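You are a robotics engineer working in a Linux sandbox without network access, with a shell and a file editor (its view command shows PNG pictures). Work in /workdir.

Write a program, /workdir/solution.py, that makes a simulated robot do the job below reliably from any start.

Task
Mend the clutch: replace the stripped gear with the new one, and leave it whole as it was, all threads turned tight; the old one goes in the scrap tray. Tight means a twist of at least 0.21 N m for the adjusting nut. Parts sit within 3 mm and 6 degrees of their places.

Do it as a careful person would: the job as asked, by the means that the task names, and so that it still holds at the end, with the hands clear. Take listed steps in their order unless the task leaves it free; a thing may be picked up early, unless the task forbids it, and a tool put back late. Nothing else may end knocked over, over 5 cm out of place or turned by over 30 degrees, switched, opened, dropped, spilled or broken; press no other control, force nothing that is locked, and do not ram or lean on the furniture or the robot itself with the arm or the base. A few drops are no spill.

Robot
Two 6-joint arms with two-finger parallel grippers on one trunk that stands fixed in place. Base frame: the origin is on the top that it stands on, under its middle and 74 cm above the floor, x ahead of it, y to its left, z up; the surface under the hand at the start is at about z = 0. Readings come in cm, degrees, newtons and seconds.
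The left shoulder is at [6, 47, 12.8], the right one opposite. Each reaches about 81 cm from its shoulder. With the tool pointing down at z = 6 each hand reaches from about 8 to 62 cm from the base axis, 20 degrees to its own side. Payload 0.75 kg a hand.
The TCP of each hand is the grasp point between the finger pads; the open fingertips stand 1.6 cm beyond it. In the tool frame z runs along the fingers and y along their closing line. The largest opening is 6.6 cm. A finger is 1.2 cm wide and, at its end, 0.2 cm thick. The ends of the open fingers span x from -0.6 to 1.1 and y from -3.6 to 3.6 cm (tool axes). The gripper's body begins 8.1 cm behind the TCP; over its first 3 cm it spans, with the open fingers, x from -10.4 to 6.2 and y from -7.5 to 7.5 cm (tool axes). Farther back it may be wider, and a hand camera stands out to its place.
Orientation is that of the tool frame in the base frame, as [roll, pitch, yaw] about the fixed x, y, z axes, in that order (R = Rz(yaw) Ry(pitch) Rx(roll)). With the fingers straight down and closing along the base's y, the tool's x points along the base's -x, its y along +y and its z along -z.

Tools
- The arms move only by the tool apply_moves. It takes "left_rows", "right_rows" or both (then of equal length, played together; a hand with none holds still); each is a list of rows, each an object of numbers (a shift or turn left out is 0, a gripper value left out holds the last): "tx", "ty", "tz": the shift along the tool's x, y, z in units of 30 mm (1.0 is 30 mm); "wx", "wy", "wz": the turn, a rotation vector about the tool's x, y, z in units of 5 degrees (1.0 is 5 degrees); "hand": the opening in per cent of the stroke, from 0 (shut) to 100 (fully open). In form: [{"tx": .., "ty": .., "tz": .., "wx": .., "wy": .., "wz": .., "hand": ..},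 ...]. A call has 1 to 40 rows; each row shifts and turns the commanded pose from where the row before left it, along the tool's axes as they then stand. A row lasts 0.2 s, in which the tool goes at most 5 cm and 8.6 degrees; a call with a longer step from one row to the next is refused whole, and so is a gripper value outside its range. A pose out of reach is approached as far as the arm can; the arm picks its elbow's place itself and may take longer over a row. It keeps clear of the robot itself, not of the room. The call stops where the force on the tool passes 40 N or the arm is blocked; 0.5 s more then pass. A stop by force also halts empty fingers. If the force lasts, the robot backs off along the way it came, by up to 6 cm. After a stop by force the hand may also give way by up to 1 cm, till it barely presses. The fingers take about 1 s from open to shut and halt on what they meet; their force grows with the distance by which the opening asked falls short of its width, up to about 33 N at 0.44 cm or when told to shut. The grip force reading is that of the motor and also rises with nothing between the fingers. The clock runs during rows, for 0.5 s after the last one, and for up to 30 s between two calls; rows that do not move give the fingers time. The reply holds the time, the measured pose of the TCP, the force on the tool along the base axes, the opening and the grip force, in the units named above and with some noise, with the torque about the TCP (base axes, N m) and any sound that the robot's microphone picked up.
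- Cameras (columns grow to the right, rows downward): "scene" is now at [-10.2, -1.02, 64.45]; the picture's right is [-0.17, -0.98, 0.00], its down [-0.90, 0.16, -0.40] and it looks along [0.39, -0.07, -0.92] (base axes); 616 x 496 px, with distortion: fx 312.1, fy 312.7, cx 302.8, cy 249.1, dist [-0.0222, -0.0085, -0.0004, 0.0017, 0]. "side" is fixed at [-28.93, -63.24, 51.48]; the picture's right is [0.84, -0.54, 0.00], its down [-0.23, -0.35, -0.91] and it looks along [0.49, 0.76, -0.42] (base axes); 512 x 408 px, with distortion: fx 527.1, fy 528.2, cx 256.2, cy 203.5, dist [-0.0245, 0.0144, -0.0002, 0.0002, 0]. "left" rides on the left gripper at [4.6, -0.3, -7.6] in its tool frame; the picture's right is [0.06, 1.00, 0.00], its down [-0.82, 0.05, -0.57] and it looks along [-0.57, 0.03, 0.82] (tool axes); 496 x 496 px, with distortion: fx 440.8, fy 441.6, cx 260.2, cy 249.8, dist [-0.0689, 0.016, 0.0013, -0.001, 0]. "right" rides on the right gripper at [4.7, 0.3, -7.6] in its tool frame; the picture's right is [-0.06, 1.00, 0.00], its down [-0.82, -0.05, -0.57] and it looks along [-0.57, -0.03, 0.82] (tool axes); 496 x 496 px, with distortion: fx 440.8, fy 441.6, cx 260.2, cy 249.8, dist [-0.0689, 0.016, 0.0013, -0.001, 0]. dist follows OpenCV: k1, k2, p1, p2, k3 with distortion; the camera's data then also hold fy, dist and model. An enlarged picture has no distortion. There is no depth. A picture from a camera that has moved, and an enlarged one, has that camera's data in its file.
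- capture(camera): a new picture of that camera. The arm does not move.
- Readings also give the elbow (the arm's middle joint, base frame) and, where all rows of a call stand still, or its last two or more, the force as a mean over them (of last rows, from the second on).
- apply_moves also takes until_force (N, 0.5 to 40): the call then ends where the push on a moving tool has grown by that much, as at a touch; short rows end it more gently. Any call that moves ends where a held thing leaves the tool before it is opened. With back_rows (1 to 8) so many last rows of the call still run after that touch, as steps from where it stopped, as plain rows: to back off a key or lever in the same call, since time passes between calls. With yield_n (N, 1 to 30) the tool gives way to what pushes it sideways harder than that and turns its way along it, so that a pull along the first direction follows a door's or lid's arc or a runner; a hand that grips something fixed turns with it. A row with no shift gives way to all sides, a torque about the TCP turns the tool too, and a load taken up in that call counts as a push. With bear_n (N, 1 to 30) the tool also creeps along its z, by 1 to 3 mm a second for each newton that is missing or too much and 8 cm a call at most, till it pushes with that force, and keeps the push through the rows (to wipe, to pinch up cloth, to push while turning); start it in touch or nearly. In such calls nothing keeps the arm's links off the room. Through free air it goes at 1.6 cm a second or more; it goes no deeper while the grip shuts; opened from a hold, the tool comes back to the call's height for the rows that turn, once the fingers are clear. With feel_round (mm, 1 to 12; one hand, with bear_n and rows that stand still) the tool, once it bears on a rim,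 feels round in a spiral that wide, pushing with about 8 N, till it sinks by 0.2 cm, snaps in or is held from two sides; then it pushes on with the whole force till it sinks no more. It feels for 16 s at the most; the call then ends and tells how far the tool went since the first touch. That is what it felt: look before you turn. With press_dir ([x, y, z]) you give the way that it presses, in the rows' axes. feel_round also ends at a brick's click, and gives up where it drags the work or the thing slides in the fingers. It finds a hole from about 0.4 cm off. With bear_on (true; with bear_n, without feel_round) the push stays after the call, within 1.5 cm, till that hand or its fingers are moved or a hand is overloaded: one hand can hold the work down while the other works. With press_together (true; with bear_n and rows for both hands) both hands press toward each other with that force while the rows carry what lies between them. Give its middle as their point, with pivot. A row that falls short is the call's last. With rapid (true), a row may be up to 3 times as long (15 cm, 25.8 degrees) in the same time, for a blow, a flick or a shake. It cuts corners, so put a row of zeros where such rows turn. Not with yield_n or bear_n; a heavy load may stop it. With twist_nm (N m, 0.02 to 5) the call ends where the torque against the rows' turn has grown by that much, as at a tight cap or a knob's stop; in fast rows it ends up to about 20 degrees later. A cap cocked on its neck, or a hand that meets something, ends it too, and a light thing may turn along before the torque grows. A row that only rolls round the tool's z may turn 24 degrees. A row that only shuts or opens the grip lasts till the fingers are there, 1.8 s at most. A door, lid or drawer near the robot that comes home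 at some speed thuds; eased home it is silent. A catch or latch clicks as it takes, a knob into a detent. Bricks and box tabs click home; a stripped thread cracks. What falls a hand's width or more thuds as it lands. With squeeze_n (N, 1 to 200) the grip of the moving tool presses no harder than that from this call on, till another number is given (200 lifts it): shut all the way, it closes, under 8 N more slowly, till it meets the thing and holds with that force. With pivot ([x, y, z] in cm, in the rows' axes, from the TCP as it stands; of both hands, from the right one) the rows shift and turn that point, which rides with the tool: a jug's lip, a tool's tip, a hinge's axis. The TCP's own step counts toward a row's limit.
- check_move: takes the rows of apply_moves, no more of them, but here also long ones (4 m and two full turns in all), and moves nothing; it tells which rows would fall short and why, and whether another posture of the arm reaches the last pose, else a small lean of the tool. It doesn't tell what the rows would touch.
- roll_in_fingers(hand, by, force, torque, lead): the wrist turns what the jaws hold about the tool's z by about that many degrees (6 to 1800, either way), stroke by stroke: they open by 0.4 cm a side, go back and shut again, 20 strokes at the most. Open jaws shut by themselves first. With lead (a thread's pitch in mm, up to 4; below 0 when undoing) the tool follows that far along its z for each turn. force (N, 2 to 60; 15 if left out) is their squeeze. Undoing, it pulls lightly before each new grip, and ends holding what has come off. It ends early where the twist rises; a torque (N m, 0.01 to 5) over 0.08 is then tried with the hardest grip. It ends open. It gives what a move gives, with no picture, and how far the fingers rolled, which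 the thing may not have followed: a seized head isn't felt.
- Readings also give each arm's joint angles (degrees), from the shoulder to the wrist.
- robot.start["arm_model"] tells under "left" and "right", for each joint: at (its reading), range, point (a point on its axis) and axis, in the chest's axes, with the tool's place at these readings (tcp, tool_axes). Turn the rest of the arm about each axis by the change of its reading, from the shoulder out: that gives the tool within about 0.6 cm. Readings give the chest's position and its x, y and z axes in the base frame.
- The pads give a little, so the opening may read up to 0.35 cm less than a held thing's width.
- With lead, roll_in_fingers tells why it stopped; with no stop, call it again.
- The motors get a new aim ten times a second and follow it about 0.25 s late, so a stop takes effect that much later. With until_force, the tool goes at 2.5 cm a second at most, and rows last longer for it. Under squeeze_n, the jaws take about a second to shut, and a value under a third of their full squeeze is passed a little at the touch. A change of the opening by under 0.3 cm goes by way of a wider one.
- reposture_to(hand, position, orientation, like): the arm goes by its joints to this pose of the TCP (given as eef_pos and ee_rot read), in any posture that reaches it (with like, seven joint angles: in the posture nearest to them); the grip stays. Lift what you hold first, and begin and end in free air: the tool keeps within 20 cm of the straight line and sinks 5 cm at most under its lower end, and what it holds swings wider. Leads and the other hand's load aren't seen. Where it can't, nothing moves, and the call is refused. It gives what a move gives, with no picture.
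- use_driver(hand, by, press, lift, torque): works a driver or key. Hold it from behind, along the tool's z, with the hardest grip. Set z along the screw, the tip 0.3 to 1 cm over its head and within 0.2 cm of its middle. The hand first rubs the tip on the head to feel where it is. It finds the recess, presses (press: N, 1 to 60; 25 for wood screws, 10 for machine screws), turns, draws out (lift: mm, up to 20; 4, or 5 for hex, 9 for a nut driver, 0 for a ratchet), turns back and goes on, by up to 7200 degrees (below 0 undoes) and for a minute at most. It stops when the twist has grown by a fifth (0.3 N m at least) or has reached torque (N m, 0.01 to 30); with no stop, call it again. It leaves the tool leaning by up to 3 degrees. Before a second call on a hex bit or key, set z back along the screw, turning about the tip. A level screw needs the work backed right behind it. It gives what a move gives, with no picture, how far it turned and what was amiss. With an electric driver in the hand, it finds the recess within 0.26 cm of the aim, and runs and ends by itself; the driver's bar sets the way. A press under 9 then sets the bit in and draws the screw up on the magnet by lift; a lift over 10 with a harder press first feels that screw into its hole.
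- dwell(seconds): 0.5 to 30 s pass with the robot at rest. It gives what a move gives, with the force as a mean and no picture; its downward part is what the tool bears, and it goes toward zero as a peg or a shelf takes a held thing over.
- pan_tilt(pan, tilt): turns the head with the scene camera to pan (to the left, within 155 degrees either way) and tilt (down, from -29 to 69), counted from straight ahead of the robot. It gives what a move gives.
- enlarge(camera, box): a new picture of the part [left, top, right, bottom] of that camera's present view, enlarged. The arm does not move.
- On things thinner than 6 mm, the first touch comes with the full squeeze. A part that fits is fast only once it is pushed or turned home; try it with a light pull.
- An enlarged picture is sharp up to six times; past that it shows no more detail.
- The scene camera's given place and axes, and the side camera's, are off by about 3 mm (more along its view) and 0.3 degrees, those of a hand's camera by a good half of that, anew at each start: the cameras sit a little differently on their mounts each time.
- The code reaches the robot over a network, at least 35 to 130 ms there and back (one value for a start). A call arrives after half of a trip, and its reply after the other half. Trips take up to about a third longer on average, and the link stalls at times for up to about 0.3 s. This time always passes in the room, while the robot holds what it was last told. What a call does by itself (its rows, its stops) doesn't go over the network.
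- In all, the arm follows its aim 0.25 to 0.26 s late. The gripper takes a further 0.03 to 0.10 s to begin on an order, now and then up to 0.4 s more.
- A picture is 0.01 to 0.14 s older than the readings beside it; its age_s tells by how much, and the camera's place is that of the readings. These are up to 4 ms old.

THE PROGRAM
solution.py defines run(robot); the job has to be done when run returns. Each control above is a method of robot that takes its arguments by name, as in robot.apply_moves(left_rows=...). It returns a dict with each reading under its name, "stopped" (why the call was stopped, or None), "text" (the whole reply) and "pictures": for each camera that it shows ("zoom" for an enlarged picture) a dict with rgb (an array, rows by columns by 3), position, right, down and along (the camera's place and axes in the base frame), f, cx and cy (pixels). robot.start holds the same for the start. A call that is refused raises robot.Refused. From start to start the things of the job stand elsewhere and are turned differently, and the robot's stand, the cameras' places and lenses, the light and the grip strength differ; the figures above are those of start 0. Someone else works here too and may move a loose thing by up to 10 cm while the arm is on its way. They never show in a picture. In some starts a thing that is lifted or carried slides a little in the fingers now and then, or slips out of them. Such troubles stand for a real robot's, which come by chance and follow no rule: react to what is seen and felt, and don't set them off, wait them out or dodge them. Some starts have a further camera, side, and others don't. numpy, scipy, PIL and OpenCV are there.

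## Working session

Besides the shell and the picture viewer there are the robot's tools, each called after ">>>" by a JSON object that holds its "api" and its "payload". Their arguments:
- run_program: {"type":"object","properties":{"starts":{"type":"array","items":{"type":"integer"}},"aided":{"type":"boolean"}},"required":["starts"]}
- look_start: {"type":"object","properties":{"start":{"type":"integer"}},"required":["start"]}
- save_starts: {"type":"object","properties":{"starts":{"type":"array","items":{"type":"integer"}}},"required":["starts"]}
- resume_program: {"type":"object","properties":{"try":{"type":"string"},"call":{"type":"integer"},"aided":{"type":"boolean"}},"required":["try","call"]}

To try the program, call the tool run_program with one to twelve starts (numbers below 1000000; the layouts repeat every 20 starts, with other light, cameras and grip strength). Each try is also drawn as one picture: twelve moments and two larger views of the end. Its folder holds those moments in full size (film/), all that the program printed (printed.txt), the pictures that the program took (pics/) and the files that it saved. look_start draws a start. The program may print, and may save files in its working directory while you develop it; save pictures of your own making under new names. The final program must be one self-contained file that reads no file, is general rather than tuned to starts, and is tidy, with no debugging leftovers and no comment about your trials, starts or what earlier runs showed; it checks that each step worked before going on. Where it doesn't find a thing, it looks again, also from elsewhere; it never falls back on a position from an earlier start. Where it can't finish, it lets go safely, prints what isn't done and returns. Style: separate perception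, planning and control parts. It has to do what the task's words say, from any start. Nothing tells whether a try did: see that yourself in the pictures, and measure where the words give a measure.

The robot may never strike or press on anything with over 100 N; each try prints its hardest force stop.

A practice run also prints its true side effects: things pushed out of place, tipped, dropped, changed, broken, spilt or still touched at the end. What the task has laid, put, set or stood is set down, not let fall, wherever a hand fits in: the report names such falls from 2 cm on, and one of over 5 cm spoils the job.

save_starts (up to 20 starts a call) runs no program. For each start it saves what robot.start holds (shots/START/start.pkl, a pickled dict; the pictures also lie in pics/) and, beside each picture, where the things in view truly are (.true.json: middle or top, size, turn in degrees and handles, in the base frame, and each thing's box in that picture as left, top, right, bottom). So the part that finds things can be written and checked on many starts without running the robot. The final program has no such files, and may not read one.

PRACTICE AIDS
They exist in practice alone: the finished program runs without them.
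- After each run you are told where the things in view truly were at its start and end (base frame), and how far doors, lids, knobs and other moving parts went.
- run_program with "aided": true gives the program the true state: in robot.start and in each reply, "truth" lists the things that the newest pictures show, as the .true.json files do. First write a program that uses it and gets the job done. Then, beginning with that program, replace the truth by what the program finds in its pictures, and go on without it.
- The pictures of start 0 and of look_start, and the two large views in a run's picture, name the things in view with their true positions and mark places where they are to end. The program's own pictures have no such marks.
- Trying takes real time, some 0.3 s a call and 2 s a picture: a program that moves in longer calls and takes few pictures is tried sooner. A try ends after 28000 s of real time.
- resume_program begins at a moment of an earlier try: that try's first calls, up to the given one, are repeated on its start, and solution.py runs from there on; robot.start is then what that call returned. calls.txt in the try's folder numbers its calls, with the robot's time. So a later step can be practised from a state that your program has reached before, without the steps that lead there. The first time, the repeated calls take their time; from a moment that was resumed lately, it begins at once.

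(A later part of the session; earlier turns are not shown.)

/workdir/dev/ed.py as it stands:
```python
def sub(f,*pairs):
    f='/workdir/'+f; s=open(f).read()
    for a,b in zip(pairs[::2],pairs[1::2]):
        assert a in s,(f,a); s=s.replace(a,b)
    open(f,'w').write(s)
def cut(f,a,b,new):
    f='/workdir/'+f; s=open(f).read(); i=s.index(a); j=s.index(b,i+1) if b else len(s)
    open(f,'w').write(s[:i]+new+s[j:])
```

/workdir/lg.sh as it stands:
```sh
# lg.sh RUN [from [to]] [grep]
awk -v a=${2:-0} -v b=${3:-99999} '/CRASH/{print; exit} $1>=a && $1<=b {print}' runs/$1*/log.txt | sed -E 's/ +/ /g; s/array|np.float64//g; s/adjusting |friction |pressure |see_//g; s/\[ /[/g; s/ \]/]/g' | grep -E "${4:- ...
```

```bash
cd /workdir && sh lg.sh 014 200 440 "MOUNT|nudge|settle|PRINT|#|see (locate|held)|touch" | cut -c1-135 | head -75; sh lg.sh 014 485
```

```text
 205 379 touch [19.83 1.96 11.62] lean [-0.28 0.35] q6 72 F [1.5 -1.4 -0.4] Tz -0.01 w 2.67 miss [0.02 -0.04 -0.09]
 206 381 touch [19.78 2.03 13.13] lean [-0.39 0.46] q6 72 F [-0.9 3.9 -4.1] Tz 0.02 w 2.67 miss [-0.03 0.03 -0.21]
 207 383 touch [19.88 1.87 14.8] lean [-0.1 0.24] q6 72 F [2.6 -7.6 2.5] Tz -0.01 w 2.67 miss [0.07 -0.13 -0.16]
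 208 383 see held plate [19.54 1.86 12.66] lean [-0.17 -0.1] moved [-0.04 -0.01 0.01] ERR [0.04 -0.04 -0.04] tilt 0
 210 390 see held plate [6.57 11.39 1.56] lean [-0.3 0.01] moved [-0.01 -0.01 -0.] ERR [0.07 0.29 0.06] tilt 0
 211 393 touch [6.94 11.44 2.23] lean [0. 0.08] q6 103 F [-0.5 -2. 4.7] Tz -0.01 w 2.67 miss [0.07 -0.17 0.23]
 222 416 touch [19.79 2.07 10.7] lean [-0.17 0.35] q6 72 F [-1.4 2.1 -2.2] Tz 0.02 w 4.48 miss [-0.03 0.05 -0.08]
 223 418 touch [19.81 1.94 12.52] lean [-0.18 0.35] q6 72 F [1.4 -5.7 0.3] Tz -0.01 w 4.48 miss [-0.01 -0.08 -0.06]
 224 420 touch [19.81 1.98 14.27] lean [-0.29 0.35] q6 72 F [0.8 -5.6 1.8] Tz -0.01 w 4.48 miss [-0.01 -0.04 -0.09]
 225 420 see held disc [19.42 1.93 12.71] lean [0.09 -0.08] moved [-0.03 -0.02 0.01] ERR [-0.08 -0.07 -0.04] tilt 0
 227 428 see held disc [5.38 19.48 1.53] lean [-0.48 0.05] moved [-0. -0. 0.01] ERR [0.08 0.28 0.08] tilt 0
 228 431 touch [5.83 19.32 1.72] lean [-0.24 -0.05] q6 89 F [-1.9 3.2 7.3] Tz 0.03 w 4.48 miss [-0.09 -0.19 0.32]
 244 469 settle False 4 [-0.14 0.06 -0.04]
 246 472 touch [19.56 1.99 9.14] lean [1.57 -0.77] q6 77 F [0.3 1.7 -2.1] Tz 0.05 w 5.67 miss [-0.03 -0.06 -0.48]
 247 475 touch [19.55 1.94 10.83] lean [1.87 -0.77] q6 77 F [2.4 1.9 -2.6] Tz 0.01 w 5.67 miss [-0.04 -0.11 -0.48]
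 248 477 touch [19.58 2.05 12.44] lean [1.76 -0.98] q6 77 F [2.6 9.1 1.1] Tz 0.0 w 5.67 miss [-0.02 0. -0.56]
 249 479 touch [19.58 2.17 14.24] lean [1.76 -0.77] q6 77 F [1.6 8. 0.8] Tz 0.02 w 5.67 miss [-0.02 0.12 -0.45]
 251 479 see held stripped gear [19.43 2.13 12.35] lean [-0.25 0.34] moved [-0.01 -0.03 0.01] ERR [-0.08 0.04 0.05] tilt 0
 253 488 see held stripped gear [17.95 -22.36 1.98] lean [-0.03 -0.22] moved [0. 0. -0.] ERR [0.25 -0.06 -0.02] tilt 0
 254 491 touch [18.15 -22.32 2.37] lean [1.72 0.16] q6 69 F [0.2 1.6 -1.8] Tz 0.04 w 5.67 miss [0.02 0.14 0.23]
 259 497 see locate stripped gear [18.04 -22.37 0.4] lean [-0.05 -0.] moved [0. 0. -0.] ERR [0.24 -0.07 -0.] tilt 0
 262 511 see locate new gear [23.94 27.28 1.71] lean [-0.03 -0.06] moved [-0. 0. 0.] ERR [-0.06 0.08 0.01] tilt 0
 273 527 settle False 4 [-0.05 0.01 0.09]
 275 530 touch [24.04 27.11 5.71] lean [0.91 -0.35] q6 47 F [-0.5 -0.6 0.1] Tz -0.02 w 5.67 miss [-0.09 -0.16 0.48]
 275 530 MOUNT new gear
 278 537 see held new gear [16.62 1.69 14.31] lean [0.58 0.09] moved [-0.03 -0.03 0.] ERR [-0.08 -0.01 0.01] tilt 1
 280 541 see held new gear [19.72 1.93 13.39] lean [-0.16 -0.24] moved [-0.01 0. 0.] ERR [-0.08 0.02 0.09] tilt 0
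 283 547 nudge [19.78 2. 13.41] lean [-0.06 2.25] q6 72 F [-0.7 1.5 -2.6] Tz -0.03 w 5.64 [-0. -0. -1.05]
 284 549 touch [19.77 1.96 11.52] lean [-0.14 2.56] q6 72 F [-1.3 3.1 -2.1] Tz -0.01 w 5.64 miss [-0.01 -0.04 -0.04]
 285 552 touch [19.75 1.96 9.56] lean [-0.22 2.76] q6 72 F [-1.1 0.3 -1.1] Tz 0.02 w 5.64 miss [-0.03 -0.04 -0.15]
 286 554 touch [19.74 1.98 8.13] lean [-0.22 2.57] q6 73 F [-1.7 2.8 2.3] Tz -0.02 w 5.64 miss [-0.04 -0.02 0.27]
 293 569 see locate disc [5.48 19.25 0.01] lean [-0.08 0.] moved [-0. -0. 0.01] ERR [0.18 0.25 -0.04] tilt 0
 301 581 settle False 4 [0.01 0.07 0.13]
 303 585 touch [5.67 18.98 3.62] lean [0.89 0.08] q6 92 F [0.4 -3. 1.] Tz 0.01 w 4.48 miss [-0.09 -0.32 0.31]
 303 585 MOUNT disc
 306 591 see held disc [16.67 1.81 14.94] lean [0.98 1.11] moved [-0.04 -0.02 0.01] ERR [-0.03 0.01 -0.01] tilt 2
 308 596 see held disc [19.59 2.11 13.47] lean [0.18 -0.3] moved [-0.03 -0.01 0.01] ERR [-0.01 0.01 0.02] tilt 1
 313 604 settle True 5 [-0.02 -0. -0.1]
 314 606 nudge [19.85 1.97 13.09] lean [-0.16 1.85] q6 72 F [-0.5 -1.4 -0.2] Tz 0.0 w 4.48 [-0. -0. -0.95]
 315 608 touch [19.84 2.02 11.07] lean [-0.25 2.06] q6 72 F [-1.4 4.5 -2.7] Tz 0.03 w 4.48 miss [-0.01 0.05 0.03]
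 316 610 touch [19.85 1.94 9.14] lean [-0.23 1.96] q6 72 F [0.5 0.4 1.1] Tz -0.03 w 4.48 miss [0. -0.02 0.16]
 323 625 see locate plate [6.63 11.29 -0.] lean [0. -0.05] moved [0. -0. -0.] ERR [0.13 0.19 -0.] tilt 0
 329 636 touch [6.99 11.15 3.98] lean [0.27 -0.36] q6 103 F [0.4 -3.7 0.5] Tz 0.01 w 2.67 miss [0.04 -0.25 0.29]
 329 636 MOUNT plate
 332 642 see held plate [16.62 2.02 14.59] lean [0.62 0.11] moved [0.02 -0.01 0.02] ERR [0.03 0.03 -0.01] tilt 1
 334 645 see held plate [19.56 2.09 13.17] lean [0.01 -0.18] moved [-0. 0. 0.01] ERR [0.06 -0.01 -0.03] tilt 0
 338 653 nudge [19.88 1.93 13.75] lean [-0.18 0.85] q6 72 F [-0.7 -0.9 -0.7] Tz -0.02 w 2.67 [-0. -0. -1.08]
 339 655 touch [19.88 1.97 11.93] lean [-0.37 0.75] q6 72 F [-1.7 4.8 -1.7] Tz 0.02 w 2.67 miss [0. 0.03 0.11]
 340 657 touch [19.87 1.99 10.03] lean [-0.25 0.75] q6 72 F [-2.3 3.7 -1.] Tz -0.01 w 2.67 miss [-0.01 0.06 0.14]
 347 672 see locate spring [19.05 17.03 0.79] lean [-0.06 0.] moved [0. 0. -0.] ERR [-0.05 0.13 -0.01] tilt 0
 357 689 touch [19.19 16.97 4.8] lean [-0.15 -0.6] q6 65 F [1.4 -1.4 0.1] Tz 0.01 w 1.35 miss [-0.04 -0.03 0.33]
 357 689 MOUNT spring
 360 695 see held spring [16.97 1.99 14.11] lean [-0.44 -0.56] moved [0.02 -0.01 0.] ERR [0.06 -0.02 -0.09] tilt 1
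 362 698 see held spring [19.45 2.03 13.39] lean [0.2 -0.36] moved [-0.01 -0. 0.] ERR [0.05 0.02 -0.11] tilt 0
 367 707 nudge [19.71 1.96 13.54] lean [-0.95 1.66] q6 71 F [-2.2 4.8 -2.4] Tz 0.0 w 1.32 [-0. -0. -1.07]
 368 709 touch [19.69 1.96 12.28] lean [-1.04 1.76] q6 71 F [-0.7 2.3 -1.7] Tz 0.05 w 1.32 miss [-0.02 -0. -0.04]
 369 711 touch [19.76 1.87 11.19] lean [-1.13 1.56] q6 71 F [-0.1 -2. 2.9] Tz 0.0 w 1.32 miss [0.05 -0.1 0.08]
 376 726 see locate nut [11.16 6. 0.] lean [0. -0.01] moved [-0. 0. 0.] ERR [0.06 0.2 0.] tilt 0
 388 745 touch [11.53 6.01 3.74] lean [0.05 0.19] q6 82 F [0.8 -1.6 0.6] Tz 0.01 w 2.67 miss [0.01 -0.04 0.2]
 388 745 MOUNT nut
 391 750 see held nut [16.64 1.86 14.28] lean [-0.08 0.03] moved [-0.07 -0.01 0.] ERR [0.04 -0.04 -0.02] tilt 0
 393 754 see held nut [19.38 1.97 13.42] lean [0.37 -0.07] moved [0.01 0. 0.] ERR [-0.01 -0.03 -0.08] tilt 1
 396 760 nudge [19.87 1.98 13.78] lean [-0.57 1.15] q6 72 F [0.8 -0.8 3.] Tz 0.02 w 2.67 [-0. -0. -1.11]
 411 783 nudge [19.44 2.01 13.83] lean [-0.34 0.05] q6 142 F [1.1 -4.9 0.7] Tz -0.01 w 2.59 [-0. -0. -0.15]
 417 794 nudge [19.42 2.05 13.79] lean [-0.3 0.14] q6 142 F [-1.4 3.3 -0.4] Tz -0.01 w 2.59 [-0. -0. -0.15]
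 423 805 nudge [19.43 2.06 13.75] lean [-0.08 0.16] q6 142 F [1.8 -4.6 2.8] Tz 0.03 w 2.59 [-0. -0. -0.15]
 432 821 nudge [19.42 2.02 13.55] lean [-0.36 0.27] q6 142 F [0.7 0.9 0.3] Tz 0.02 w 2.62 [-0. -0. -0.15]
 438 832 nudge [19.43 2.05 13.56] lean [-0.29 0.46] q6 142 F [-0.6 -1.3 0.3] Tz -0.01 w 2.62 [-0. -0. -0.15]
 486 919 roll -178 [19.36 2.16 13.07] lean [-0.09 -0.17] q6 142 F [0.3 0.8 -1.4] Tz -0.04 w 4.1
 487 919 see grip_nut nut [19.3 2.08 11.16] lean [0. -0.03] moved [-0.01 0. -0.] ERR [-0.1 0.08 -0.04] tilt 0
 495 931 settle False 8 [0.08 -0.03 0.06]
 496 932 shut [19.34 2.06 13.19] lean [0.13 -0.1] q6 144 F [2.3 -5.5 -0.3] Tz 0.05 w 2.62 33.2
 497 934 nudge [19.34 2.06 13.19] lean [0.13 -0.09] q6 144 F [2.3 -5.1 3.8] Tz 0.02 w 2.62 [-0. -0. -0.15]
 498 938 roll 180 [19.33 2.09 13.12] lean [0. -0.13] q6 -35 F [1.9 -4. 0.3] Tz 0.12 w 2.62
 500 942 roll -178 [19.33 2.1 13.12] lean [0.04 -0.11] q6 142 F [0.5 -0.8 -0.1] Tz 0.0 w 4.1
 501 942 see grip_nut nut [19.34 2.06 11.1] lean [-0.03 -0.02] moved [0.04 -0.02 -0.] ERR [-0.06 0.06 0.] tilt 0
 502 944 shut [19.34 2.09 13.13] lean [0.13 -0.13] q6 142 F [0.3 0.5 0.6] Tz 0.02 w 2.65 32.9
 503 945 nudge [19.34 2.08 13.13] lean [0.13 -0.12] q6 143 F [2.1 -3.9 3.5] Tz 0.0 w 2.62 [-0. -0. -0.15]
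 504 946 # apply_moves stopped in row 3 (left hand): the torque grew by the amount asked; the commanded pose is now the measured one []
 504 946 roll 180 [19.33 2.07 13.12] lean [0.19 -0.16] q6 124 F [1.8 -5.4 6.7] Tz -0.14 w 2.62
 505 947 roll 4 [19.33 2.07 13.12] lean [0.19 -0.2] q6 122 F [0.3 -1.8 0.5] Tz 0.28 w 2.62
 506 948 roll 4 [19.33 2.07 13.12] lean [0.19 -0.16] q6 118 F [-0.8 3.6 0.3] Tz 0.32 w 2.62
 507 949 roll 4 [19.33 2.07 13.12] lean [0.12 -0.19] q6 114 F [-1.3 0.8 0.4] Tz 0.38 w 2.62
 512 956 stand (([19.42, 2.03, 0.]), (-0.6)) ([19.4, 2.0, 6.1], -91.0, 0)
 512 956 see on_shaft nut [19.44 2.04 11.1] lean [-0.01 -0.01] moved [0.02 0.01 0.] ERR [0.04 0.04 0.] tilt 0
 513 964 END
```

View /workdir/runs/014_start4/film.png

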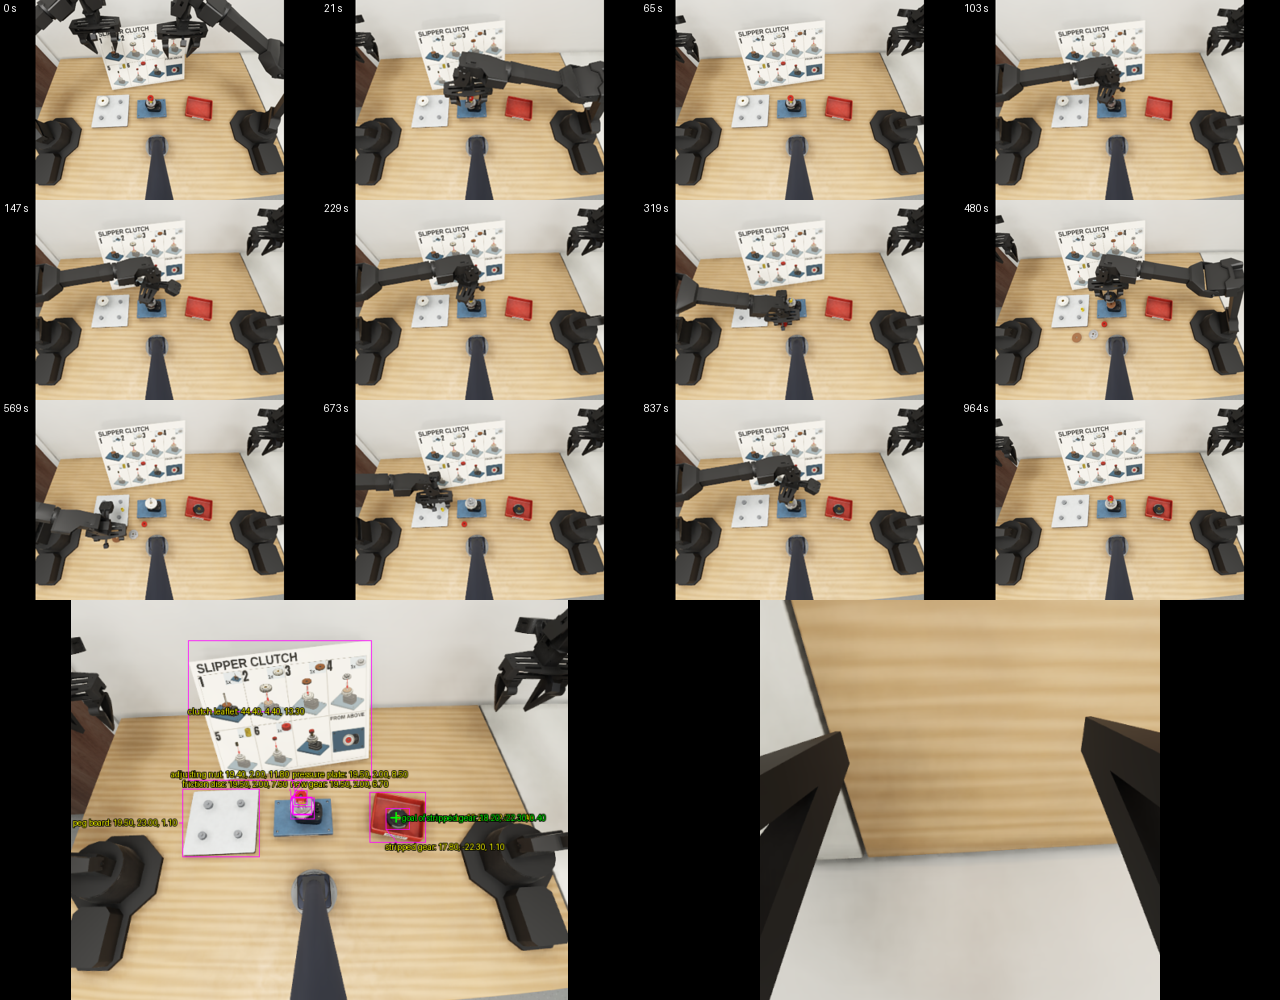

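>>> {"api": "run_program", "payload": {"starts": [0,1,2,3,5,6,7,8,9,10], "aided": true}}

```text
start 0: the program ran to its end; ended at 976 s after 525 calls; force stops 0; side effects: none; picture: runs/015_start0/film.png
truly, at the start (base frame, cm): new gear middle [23.1, 5.1, 0.7], turned -68.0 degrees; friction disc middle [14.5, 7.0, 7.6], turned -90.0 degrees; pressure plate middle [14.5, 7.0, 8.5], turned -90.0 degrees; clutch spring middle [14.5, 7.0, 10.1], turned -90.0 degrees; adjusting nut middle [14.5, 7.0, 11.8], turned -90.0 degrees; stripped gear middle [14.5, 7.0, 6.7], turned -90.0 degrees; scrap tray top [18.7, -18.3, 0.4], turned -112.0 degrees; clutch leaflet middle [40.0, 8.9, 13.3], turned -89.0 degrees; gearbox stand middle [14.5, 7.0, 6.1], turned -90.0 degrees; scrap tray middle [18.7, -18.3, 1.4], turned -112.0 degrees; peg board middle [18.8, 29.9, 1.1], turned -93.0 degrees
truly, at the end (base frame, cm): new gear middle [14.5, 7.0, 6.7], turned -37.0 degrees; friction disc middle [14.5, 6.9, 7.6], turned -91.0 degrees; pressure plate middle [14.5, 6.9, 8.5], turned -91.0 degrees; clutch spring middle [14.5, 6.9, 10.1], turned -91.0 degrees; adjusting nut middle [14.5, 7.0, 11.8], turned -168.0 degrees; stripped gear middle [18.4, -18.3, 1.1], turned -90.0 degrees; scrap tray top [18.7, -18.3, 0.4], turned -112.0 degrees; peg board middle [18.8, 29.9, 1.1], turned -93.0 degrees; scrap tray middle [18.7, -18.3, 1.4], turned -112.0 degrees; clutch leaflet middle [40.0, 8.9, 13.3], turned -89.0 degrees

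start 1: the program ran to its end; ended at 1137 s after 595 calls; force stops 0; side effects: none; picture: runs/015_start1/film.png
truly, at the start (base frame, cm): new gear middle [24.0, 22.2, 2.4], turned -90.0 degrees; friction disc middle [19.5, -3.0, 7.6], turned -90.0 degrees; pressure plate middle [19.5, -3.0, 8.5], turned -90.0 degrees; clutch spring middle [19.5, -3.0, 10.1], turned -90.0 degrees; adjusting nut middle [19.5, -3.0, 11.8], turned -90.0 degrees; stripped gear middle [19.5, -3.0, 6.7], turned -90.0 degrees; scrap tray top [15.7, -25.7, 0.4], turned -71.0 degrees; clutch leaflet middle [47.3, -4.4, 13.3], turned -90.0 degrees; gearbox stand middle [19.5, -3.0, 6.1], turned -90.0 degrees; scrap tray middle [15.7, -25.7, 1.4], turned -71.0 degrees; peg board middle [19.5, 18.0, 1.1], turned -90.0 degrees
truly, at the end (base frame, cm): new gear middle [19.7, -3.0, 6.7], turned -90.0 degrees; friction disc middle [19.7, -3.0, 7.6], turned -93.0 degrees; pressure plate middle [19.7, -3.0, 8.5], turned -93.0 degrees; clutch spring middle [19.6, -3.1, 10.1], turned -92.0 degrees; adjusting nut middle [19.7, -3.0, 11.8], turned 47.0 degrees; stripped gear middle [15.6, -26.1, 1.1], turned -92.0 degrees; scrap tray top [15.7, -25.7, 0.4], turned -71.0 degrees; scrap tray middle [15.7, -25.7, 1.4], turned -71.0 degrees; peg board middle [19.5, 17.9, 1.1], turned -90.0 degrees; clutch leaflet middle [47.3, -4.4, 13.3], turned -90.0 degrees

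start 2: the program ran to its end; ended at 1030 s after 555 calls; force stops 0; side effects: none; picture: runs/015_start2/film.png
truly, at the start (base frame, cm): new gear middle [18.4, 13.0, 2.1], turned -120.0 degrees; friction disc middle [14.5, 7.0, 7.6], turned -90.0 degrees; pressure plate middle [14.5, 7.0, 8.5], turned -90.0 degrees; clutch spring middle [14.5, 7.0, 10.1], turned -90.0 degrees; adjusting nut middle [14.5, 7.0, 11.8], turned -90.0 degrees; stripped gear middle [14.5, 7.0, 6.7], turned -90.0 degrees; scrap tray top [14.1, -14.8, 0.4], turned -120.0 degrees; clutch leaflet middle [39.5, -1.2, 13.3], turned -86.0 degrees; gearbox stand middle [14.5, 7.0, 6.1], turned -90.0 degrees; scrap tray middle [14.1, -14.8, 1.4], turned -120.0 degrees; peg board middle [14.9, 29.9, 1.1], turned -87.0 degrees
truly, at the end (base frame, cm): new gear middle [14.5, 7.1, 6.7], turned -135.0 degrees; friction disc middle [14.5, 7.1, 7.6], turned -90.0 degrees; pressure plate middle [14.5, 7.1, 8.5], turned -90.0 degrees; clutch spring middle [14.5, 7.1, 10.1], turned -90.0 degrees; adjusting nut middle [14.5, 7.2, 11.8], turned -142.0 degrees; stripped gear middle [14.0, -14.5, 1.1], turned -89.0 degrees; scrap tray top [14.1, -14.8, 0.4], turned -120.0 degrees; peg board middle [14.9, 29.9, 1.1], turned -87.0 degrees; scrap tray middle [14.1, -14.8, 1.4], turned -120.0 degrees

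start 3: the program ran to its end; ended at 1066 s after 566 calls; force stops 0; side effects: none; picture: runs/015_start3/film.png
truly, at the start (base frame, cm): new gear middle [19.0, 22.2, 2.4], turned -90.0 degrees; friction disc middle [14.5, -3.0, 7.6], turned -90.0 degrees; pressure plate middle [14.5, -3.0, 8.5], turned -90.0 degrees; clutch spring middle [14.5, -3.0, 10.1], turned -90.0 degrees; adjusting nut middle [14.5, -3.0, 11.8], turned -90.0 degrees; stripped gear middle [14.5, -3.0, 6.7], turned -90.0 degrees; scrap tray top [12.8, -26.8, 0.4], turned -94.0 degrees; clutch leaflet middle [40.5, 4.8, 13.3], turned -88.0 degrees; scrap tray middle [12.8, -26.8, 1.4], turned -94.0 degrees; gearbox stand middle [14.5, -3.0, 6.1], turned -90.0 degrees; peg board middle [14.5, 18.0, 1.1], turned -90.0 degrees
truly, at the end (base frame, cm): new gear middle [13.2, -1.3, 6.7], turned -102.0 degrees; friction disc middle [13.2, -1.3, 7.6], turned -102.0 degrees; pressure plate middle [13.2, -1.3, 8.5], turned -102.0 degrees; clutch spring middle [13.2, -1.3, 10.1], turned -101.0 degrees; adjusting nut middle [13.2, -1.2, 11.8], turned -146.0 degrees; stripped gear middle [12.4, -26.4, 1.1], turned -90.0 degrees; scrap tray top [12.8, -26.8, 0.4], turned -94.0 degrees; scrap tray middle [12.8, -26.8, 1.4], turned -94.0 degrees; peg board middle [14.5, 17.9, 1.1], turned -90.0 degrees; clutch leaflet middle [40.5, 4.8, 13.3], turned -88.0 degrees

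start 5: the program ran to its end; ended at 1114 s after 601 calls; force stops 0; side effects: none; picture: runs/015_start5/film.png
truly, at the start (base frame, cm): new gear middle [24.0, 27.2, 2.4], turned -90.0 degrees; friction disc middle [19.5, 2.0, 7.6], turned -90.0 degrees; pressure plate middle [19.5, 2.0, 8.5], turned -90.0 degrees; clutch spring middle [19.5, 2.0, 10.1], turned -90.0 degrees; adjusting nut middle [19.5, 2.0, 11.8], turned -90.0 degrees; stripped gear middle [19.5, 2.0, 6.7], turned -90.0 degrees; scrap tray top [15.5, -23.3, 0.4], turned -74.0 degrees; clutch leaflet middle [44.7, 3.0, 13.3], turned -88.0 degrees; peg board middle [19.5, 23.0, 1.1], turned -90.0 degrees; gearbox stand middle [19.5, 2.0, 6.1], turned -90.0 degrees; scrap tray middle [15.5, -23.3, 1.4], turned -74.0 degrees
truly, at the end (base frame, cm): new gear middle [19.5, 2.0, 6.7], turned -91.0 degrees; friction disc middle [19.6, 2.1, 7.6], turned -91.0 degrees; pressure plate middle [19.5, 2.0, 8.5], turned -91.0 degrees; clutch spring middle [19.6, 2.0, 10.1], turned -90.0 degrees; adjusting nut middle [19.5, 2.1, 11.8], turned 40.0 degrees; stripped gear middle [15.4, -23.2, 1.1], turned -90.0 degrees; scrap tray top [15.6, -23.3, 0.4], turned -74.0 degrees; peg board middle [19.5, 23.0, 1.1], turned -90.0 degrees; scrap tray middle [15.6, -23.3, 1.4], turned -74.0 degrees

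start 6: the program ran to its end; ended at 1036 s after 552 calls; force stops 0; side effects: none; picture: runs/015_start6/film.png
truly, at the start (base frame, cm): new gear middle [21.7, 9.9, 1.2], turned 121.0 degrees; friction disc middle [14.5, 7.0, 7.6], turned -90.0 degrees; pressure plate middle [14.5, 7.0, 8.5], turned -90.0 degrees; clutch spring middle [14.5, 7.0, 10.1], turned -90.0 degrees; adjusting nut middle [14.5, 7.0, 11.8], turned -90.0 degrees; stripped gear middle [14.5, 7.0, 6.7], turned -90.0 degrees; scrap tray top [12.0, -12.9, 0.4], turned -66.0 degrees; peg board middle [15.3, 29.3, 1.1], turned -75.0 degrees; clutch leaflet middle [41.8, 4.0, 13.3], turned -89.0 degrees
truly, at the end (base frame, cm): new gear middle [14.5, 8.1, 6.7], turned 167.0 degrees; friction disc middle [14.5, 8.0, 7.6], turned -102.0 degrees; pressure plate middle [14.5, 8.0, 8.5], turned -99.0 degrees; clutch spring middle [14.4, 8.1, 10.1], turned -90.0 degrees; adjusting nut middle [14.5, 8.1, 11.8], turned 68.0 degrees; stripped gear middle [12.4, -12.5, 1.1], turned -89.0 degrees; scrap tray top [12.0, -12.9, 0.4], turned -66.0 degrees; peg board middle [15.3, 29.4, 1.1], turned -75.0 degrees; scrap tray middle [12.0, -12.9, 1.4], turned -66.0 degrees

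start 7: the program ran to its end; ended at 1005 s after 543 calls; force stops 0; side effects: none; picture: runs/015_start7/film.png
truly, at the start (base frame, cm): new gear middle [24.0, 27.2, 2.4], turned -90.0 degrees; friction disc middle [19.5, 2.0, 7.6], turned -90.0 degrees; pressure plate middle [19.5, 2.0, 8.5], turned -90.0 degrees; clutch spring middle [19.5, 2.0, 10.1], turned -90.0 degrees; adjusting nut middle [19.5, 2.0, 11.8], turned -90.0 degrees; stripped gear middle [19.5, 2.0, 6.7], turned -90.0 degrees; scrap tray top [22.7, -23.0, 0.4], turned -86.0 degrees; clutch leaflet middle [45.6, -1.9, 13.3], turned -90.0 degrees; peg board middle [19.5, 23.0, 1.1], turned -90.0 degrees; gearbox stand middle [19.5, 2.0, 6.1], turned -90.0 degrees; scrap tray middle [22.7, -23.0, 1.4], turned -86.0 degrees
truly, at the end (base frame, cm): new gear middle [19.5, 1.9, 6.7], turned -90.0 degrees; friction disc middle [19.4, 1.9, 7.6], turned -47.0 degrees; pressure plate middle [19.5, 1.9, 8.5], turned -91.0 degrees; clutch spring middle [19.4, 1.9, 10.1], turned -90.0 degrees; adjusting nut middle [19.5, 1.9, 11.8], turned -130.0 degrees; stripped gear middle [22.9, -22.3, 1.1], turned -89.0 degrees; scrap tray top [22.7, -23.0, 0.4], turned -86.0 degrees; scrap tray middle [22.7, -23.0, 1.4], turned -86.0 degrees; peg board middle [19.5, 23.0, 1.1], turned -90.0 degrees

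start 8: the program crashed; ended at 642 s after 325 calls; force stops 0; side effects: none; picture: runs/015_start8/film.png
truly, at the start (base frame, cm): new gear middle [24.0, 27.2, 2.4], turned -90.0 degrees; friction disc middle [19.5, 2.0, 7.6], turned -90.0 degrees; pressure plate middle [19.5, 2.0, 8.5], turned -90.0 degrees; clutch spring middle [19.5, 2.0, 10.1], turned -90.0 degrees; adjusting nut middle [19.5, 2.0, 11.8], turned -90.0 degrees; stripped gear middle [19.5, 2.0, 6.7], turned -90.0 degrees; scrap tray top [22.7, -21.5, 0.4], turned -65.0 degrees; clutch leaflet middle [45.1, -1.9, 13.3], turned -86.0 degrees; scrap tray middle [22.7, -21.5, 1.4], turned -65.0 degrees; peg board middle [19.5, 23.0, 1.1], turned -90.0 degrees; gearbox stand middle [19.5, 2.0, 6.1], turned -90.0 degrees
truly, at the end (base frame, cm): new gear middle [19.5, 2.0, 6.7], turned -89.0 degrees; friction disc middle [17.7, -7.9, 0.3], turned -137.0 degrees; pressure plate middle [6.7, 18.0, 0.6], turned -89.0 degrees; clutch spring middle [8.2, 11.6, 1.0], turned -90.0 degrees; adjusting nut middle [10.9, 5.8, 0.7], turned 86.0 degrees; stripped gear middle [23.2, -21.6, 1.1], turned -90.0 degrees; scrap tray top [22.7, -21.5, 0.4], turned -65.0 degrees; scrap tray middle [22.7, -21.5, 1.4], turned -65.0 degrees; peg board middle [19.5, 22.9, 1.1], turned -90.0 degrees
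friction disc: it slipped out of the fingers; trying again
Traceback (most recent call last):
  File "solution.py", line 1341, in run
    try: (main if 'main' in globals() else _run)(SP)
         ~~~~~~~~~~~~~~~~~~~~~~~~~~~~~~~~~~~~~~~^^^^
  File "solution.py", line 1265, in run
    Job(robot).mend()
    ~~~~~~~~~~~~~~~^^
  File "solution.py", line 1258, in mend
    self.move(part, self.mount)
    ~~~~~~~~~^^^^^^^^^^^^^^^^^^
  File "solution.py", line 1194, in move
    self.take(part)
    ~~~~~~~~~^^^^^^
  File "solution.py", line 1310, in g
    r=f(s,*a,**k)
  File "solution.py", line 1099, in take
    pose = self.locate(part)
  File "solution.py", line 1310, in g
    r=f(s,*a,**k)
  File "solution.py", line 1080, in locate
    arm.travel(tool.shifted(tool.R[:, 0] * 1.0))
    ~~~~~~~~~~^^^^^^^^^^^^^^^^^^^^^^^^^^^^^^^^^^
  File "solution.py", line 750, in travel
    return self.glide(tops[0], Pose((tops[0].p + tops[1].p) / 2, halfway.R), tops[1], goal)
           ~~~~~~~~~~^^^^^^^^^^^^^^^^^^^^^^^^^^^^^^^^^^^^^^^^^^^^^^^^^^^^^^^^^^^^^^^^^^^^^^
  File "solution.py", line 1310, in g
    r=f(s,*a,**k)
  File "solution.py", line 730, in glide
    raise Trouble(f"the {self.side} hand cannot reach {np.round(goals[-1].p)}")
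<run_path>.Trouble: the left hand cannot reach [18. -9.  6.]

start 9: the program ran to its end; ended at 975 s after 519 calls; force stops 0; side effects: none; picture: runs/015_start9/film.png
truly, at the start (base frame, cm): new gear middle [17.9, 13.9, 2.1], turned -64.0 degrees; friction disc middle [14.5, 7.0, 7.6], turned -90.0 degrees; pressure plate middle [14.5, 7.0, 8.5], turned -90.0 degrees; clutch spring middle [14.5, 7.0, 10.1], turned -90.0 degrees; adjusting nut middle [14.5, 7.0, 11.8], turned -90.0 degrees; stripped gear middle [14.5, 7.0, 6.7], turned -90.0 degrees; scrap tray top [13.1, -11.2, 0.4], turned -101.0 degrees; clutch leaflet middle [39.9, 6.0, 13.3], turned -88.0 degrees; peg board middle [18.0, 28.8, 1.1], turned -87.0 degrees; gearbox stand middle [14.5, 7.0, 6.1], turned -90.0 degrees
truly, at the end (base frame, cm): new gear middle [14.5, 6.9, 6.7], turned -95.0 degrees; friction disc middle [14.5, 6.9, 7.6], turned -90.0 degrees; pressure plate middle [14.5, 6.9, 8.5], turned -91.0 degrees; clutch spring middle [14.5, 7.0, 10.1], turned -90.0 degrees; adjusting nut middle [14.5, 7.0, 11.8], turned 46.0 degrees; stripped gear middle [12.8, -11.1, 1.1], turned -90.0 degrees; scrap tray top [13.1, -11.2, 0.4], turned -101.0 degrees; peg board middle [18.0, 28.8, 1.1], turned -87.0 degrees; clutch leaflet middle [39.9, 6.0, 13.3], turned -88.0 degrees

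start 10: the program ran to its end; ended at 1117 s after 604 calls; force stops 0; side effects: none; picture: runs/015_start10/film.png
truly, at the start (base frame, cm): new gear middle [19.0, 22.2, 2.4], turned -90.0 degrees; friction disc middle [14.5, -3.0, 7.6], turned -90.0 degrees; pressure plate middle [14.5, -3.0, 8.5], turned -90.0 degrees; clutch spring middle [14.5, -3.0, 10.1], turned -90.0 degrees; adjusting nut middle [14.5, -3.0, 11.8], turned -90.0 degrees; stripped gear middle [14.5, -3.0, 6.7], turned -90.0 degrees; scrap tray top [13.1, -24.9, 0.4], turned -70.0 degrees; clutch leaflet middle [40.8, -1.4, 13.3], turned -87.0 degrees; scrap tray middle [13.1, -24.9, 1.4], turned -70.0 degrees; gearbox stand middle [14.5, -3.0, 6.1], turned -90.0 degrees; peg board middle [14.5, 18.0, 1.1], turned -90.0 degrees
truly, at the end (base frame, cm): new gear middle [13.8, -1.3, 6.7], turned -98.0 degrees; friction disc middle [13.8, -1.3, 7.6], turned -97.0 degrees; pressure plate middle [13.8, -1.2, 8.5], turned -98.0 degrees; clutch spring middle [13.8, -1.2, 10.1], turned -97.0 degrees; adjusting nut middle [13.8, -1.3, 11.8], turned 40.0 degrees; stripped gear middle [13.1, -24.4, 1.1], turned -90.0 degrees; scrap tray top [13.1, -24.9, 0.4], turned -70.0 degrees; scrap tray middle [13.1, -24.9, 1.4], turned -70.0 degrees; peg board middle [14.5, 18.0, 1.1], turned -90.0 degrees
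```

```bash
cd /workdir && ls && wc -l src/*.py dev/*.py && cat mk.sh lg.sh
```

```text
__pycache__
dev
lg.sh
mk.sh
mont.py
pics
runs
shots
solution.py
src
start0
    14 src/00_head.py
   121 src/10_geometry.py
   110 src/20_view.py
    57 src/21_scene.py
   134 src/22_stand.py
   120 src/24_parts.py
    60 src/30_calib.py
   167 src/32_arm.py
   162 src/34_plan.py
   320 src/36_job.py
    15 dev/a1.py
    30 dev/a2.py
    50 dev/a3.py
    11 dev/a4.py
    20 dev/a5.py
    38 dev/a6.py
    19 dev/a7.py
    48 dev/arm0.py
    10 dev/b1.py
    23 dev/b2.py
    23 dev/b3.py
    11 dev/b4.py
     5 dev/b5.py
    59 dev/base.py
    36 dev/dbg.py
     3 dev/dbg0.py
    19 dev/e1.py
    21 dev/e2.py
    12 dev/e3.py
    14 dev/e4.py
    16 dev/e5.py
    14 dev/e6.py
    22 dev/e7.py
    13 dev/e8.py
    49 dev/e9.py
     8 dev/ed.py
    25 dev/kin.py
    35 dev/ld.py
   150 dev/old22.py
    78 dev/spy.py
    20 dev/vis.py
  2162 total
# mk.sh: debug build; mk.sh eN: with experiment; mk.sh final: tidy build
if [ "$1" = final ]; then cat src/*.py > solution.py; else cat src/*.py dev/spy.py ${1:+dev/$1.py} > solution.py; fi
python3 -m py_compile solution.py
# lg.sh RUN [from [to]] [grep]
awk -v a=${2:-0} -v b=${3:-99999} '/CRASH/{print; exit} $1>=a && $1<=b {print}' runs/$1*/log.txt | sed -E 's/ +/ /g; s/array|np.float64//g; s/adjusting |friction |pressure |see_//g; s/\[ /[/g; s/ \]/]/g' | grep -E "${4:-.}" | cut -c1-165
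```

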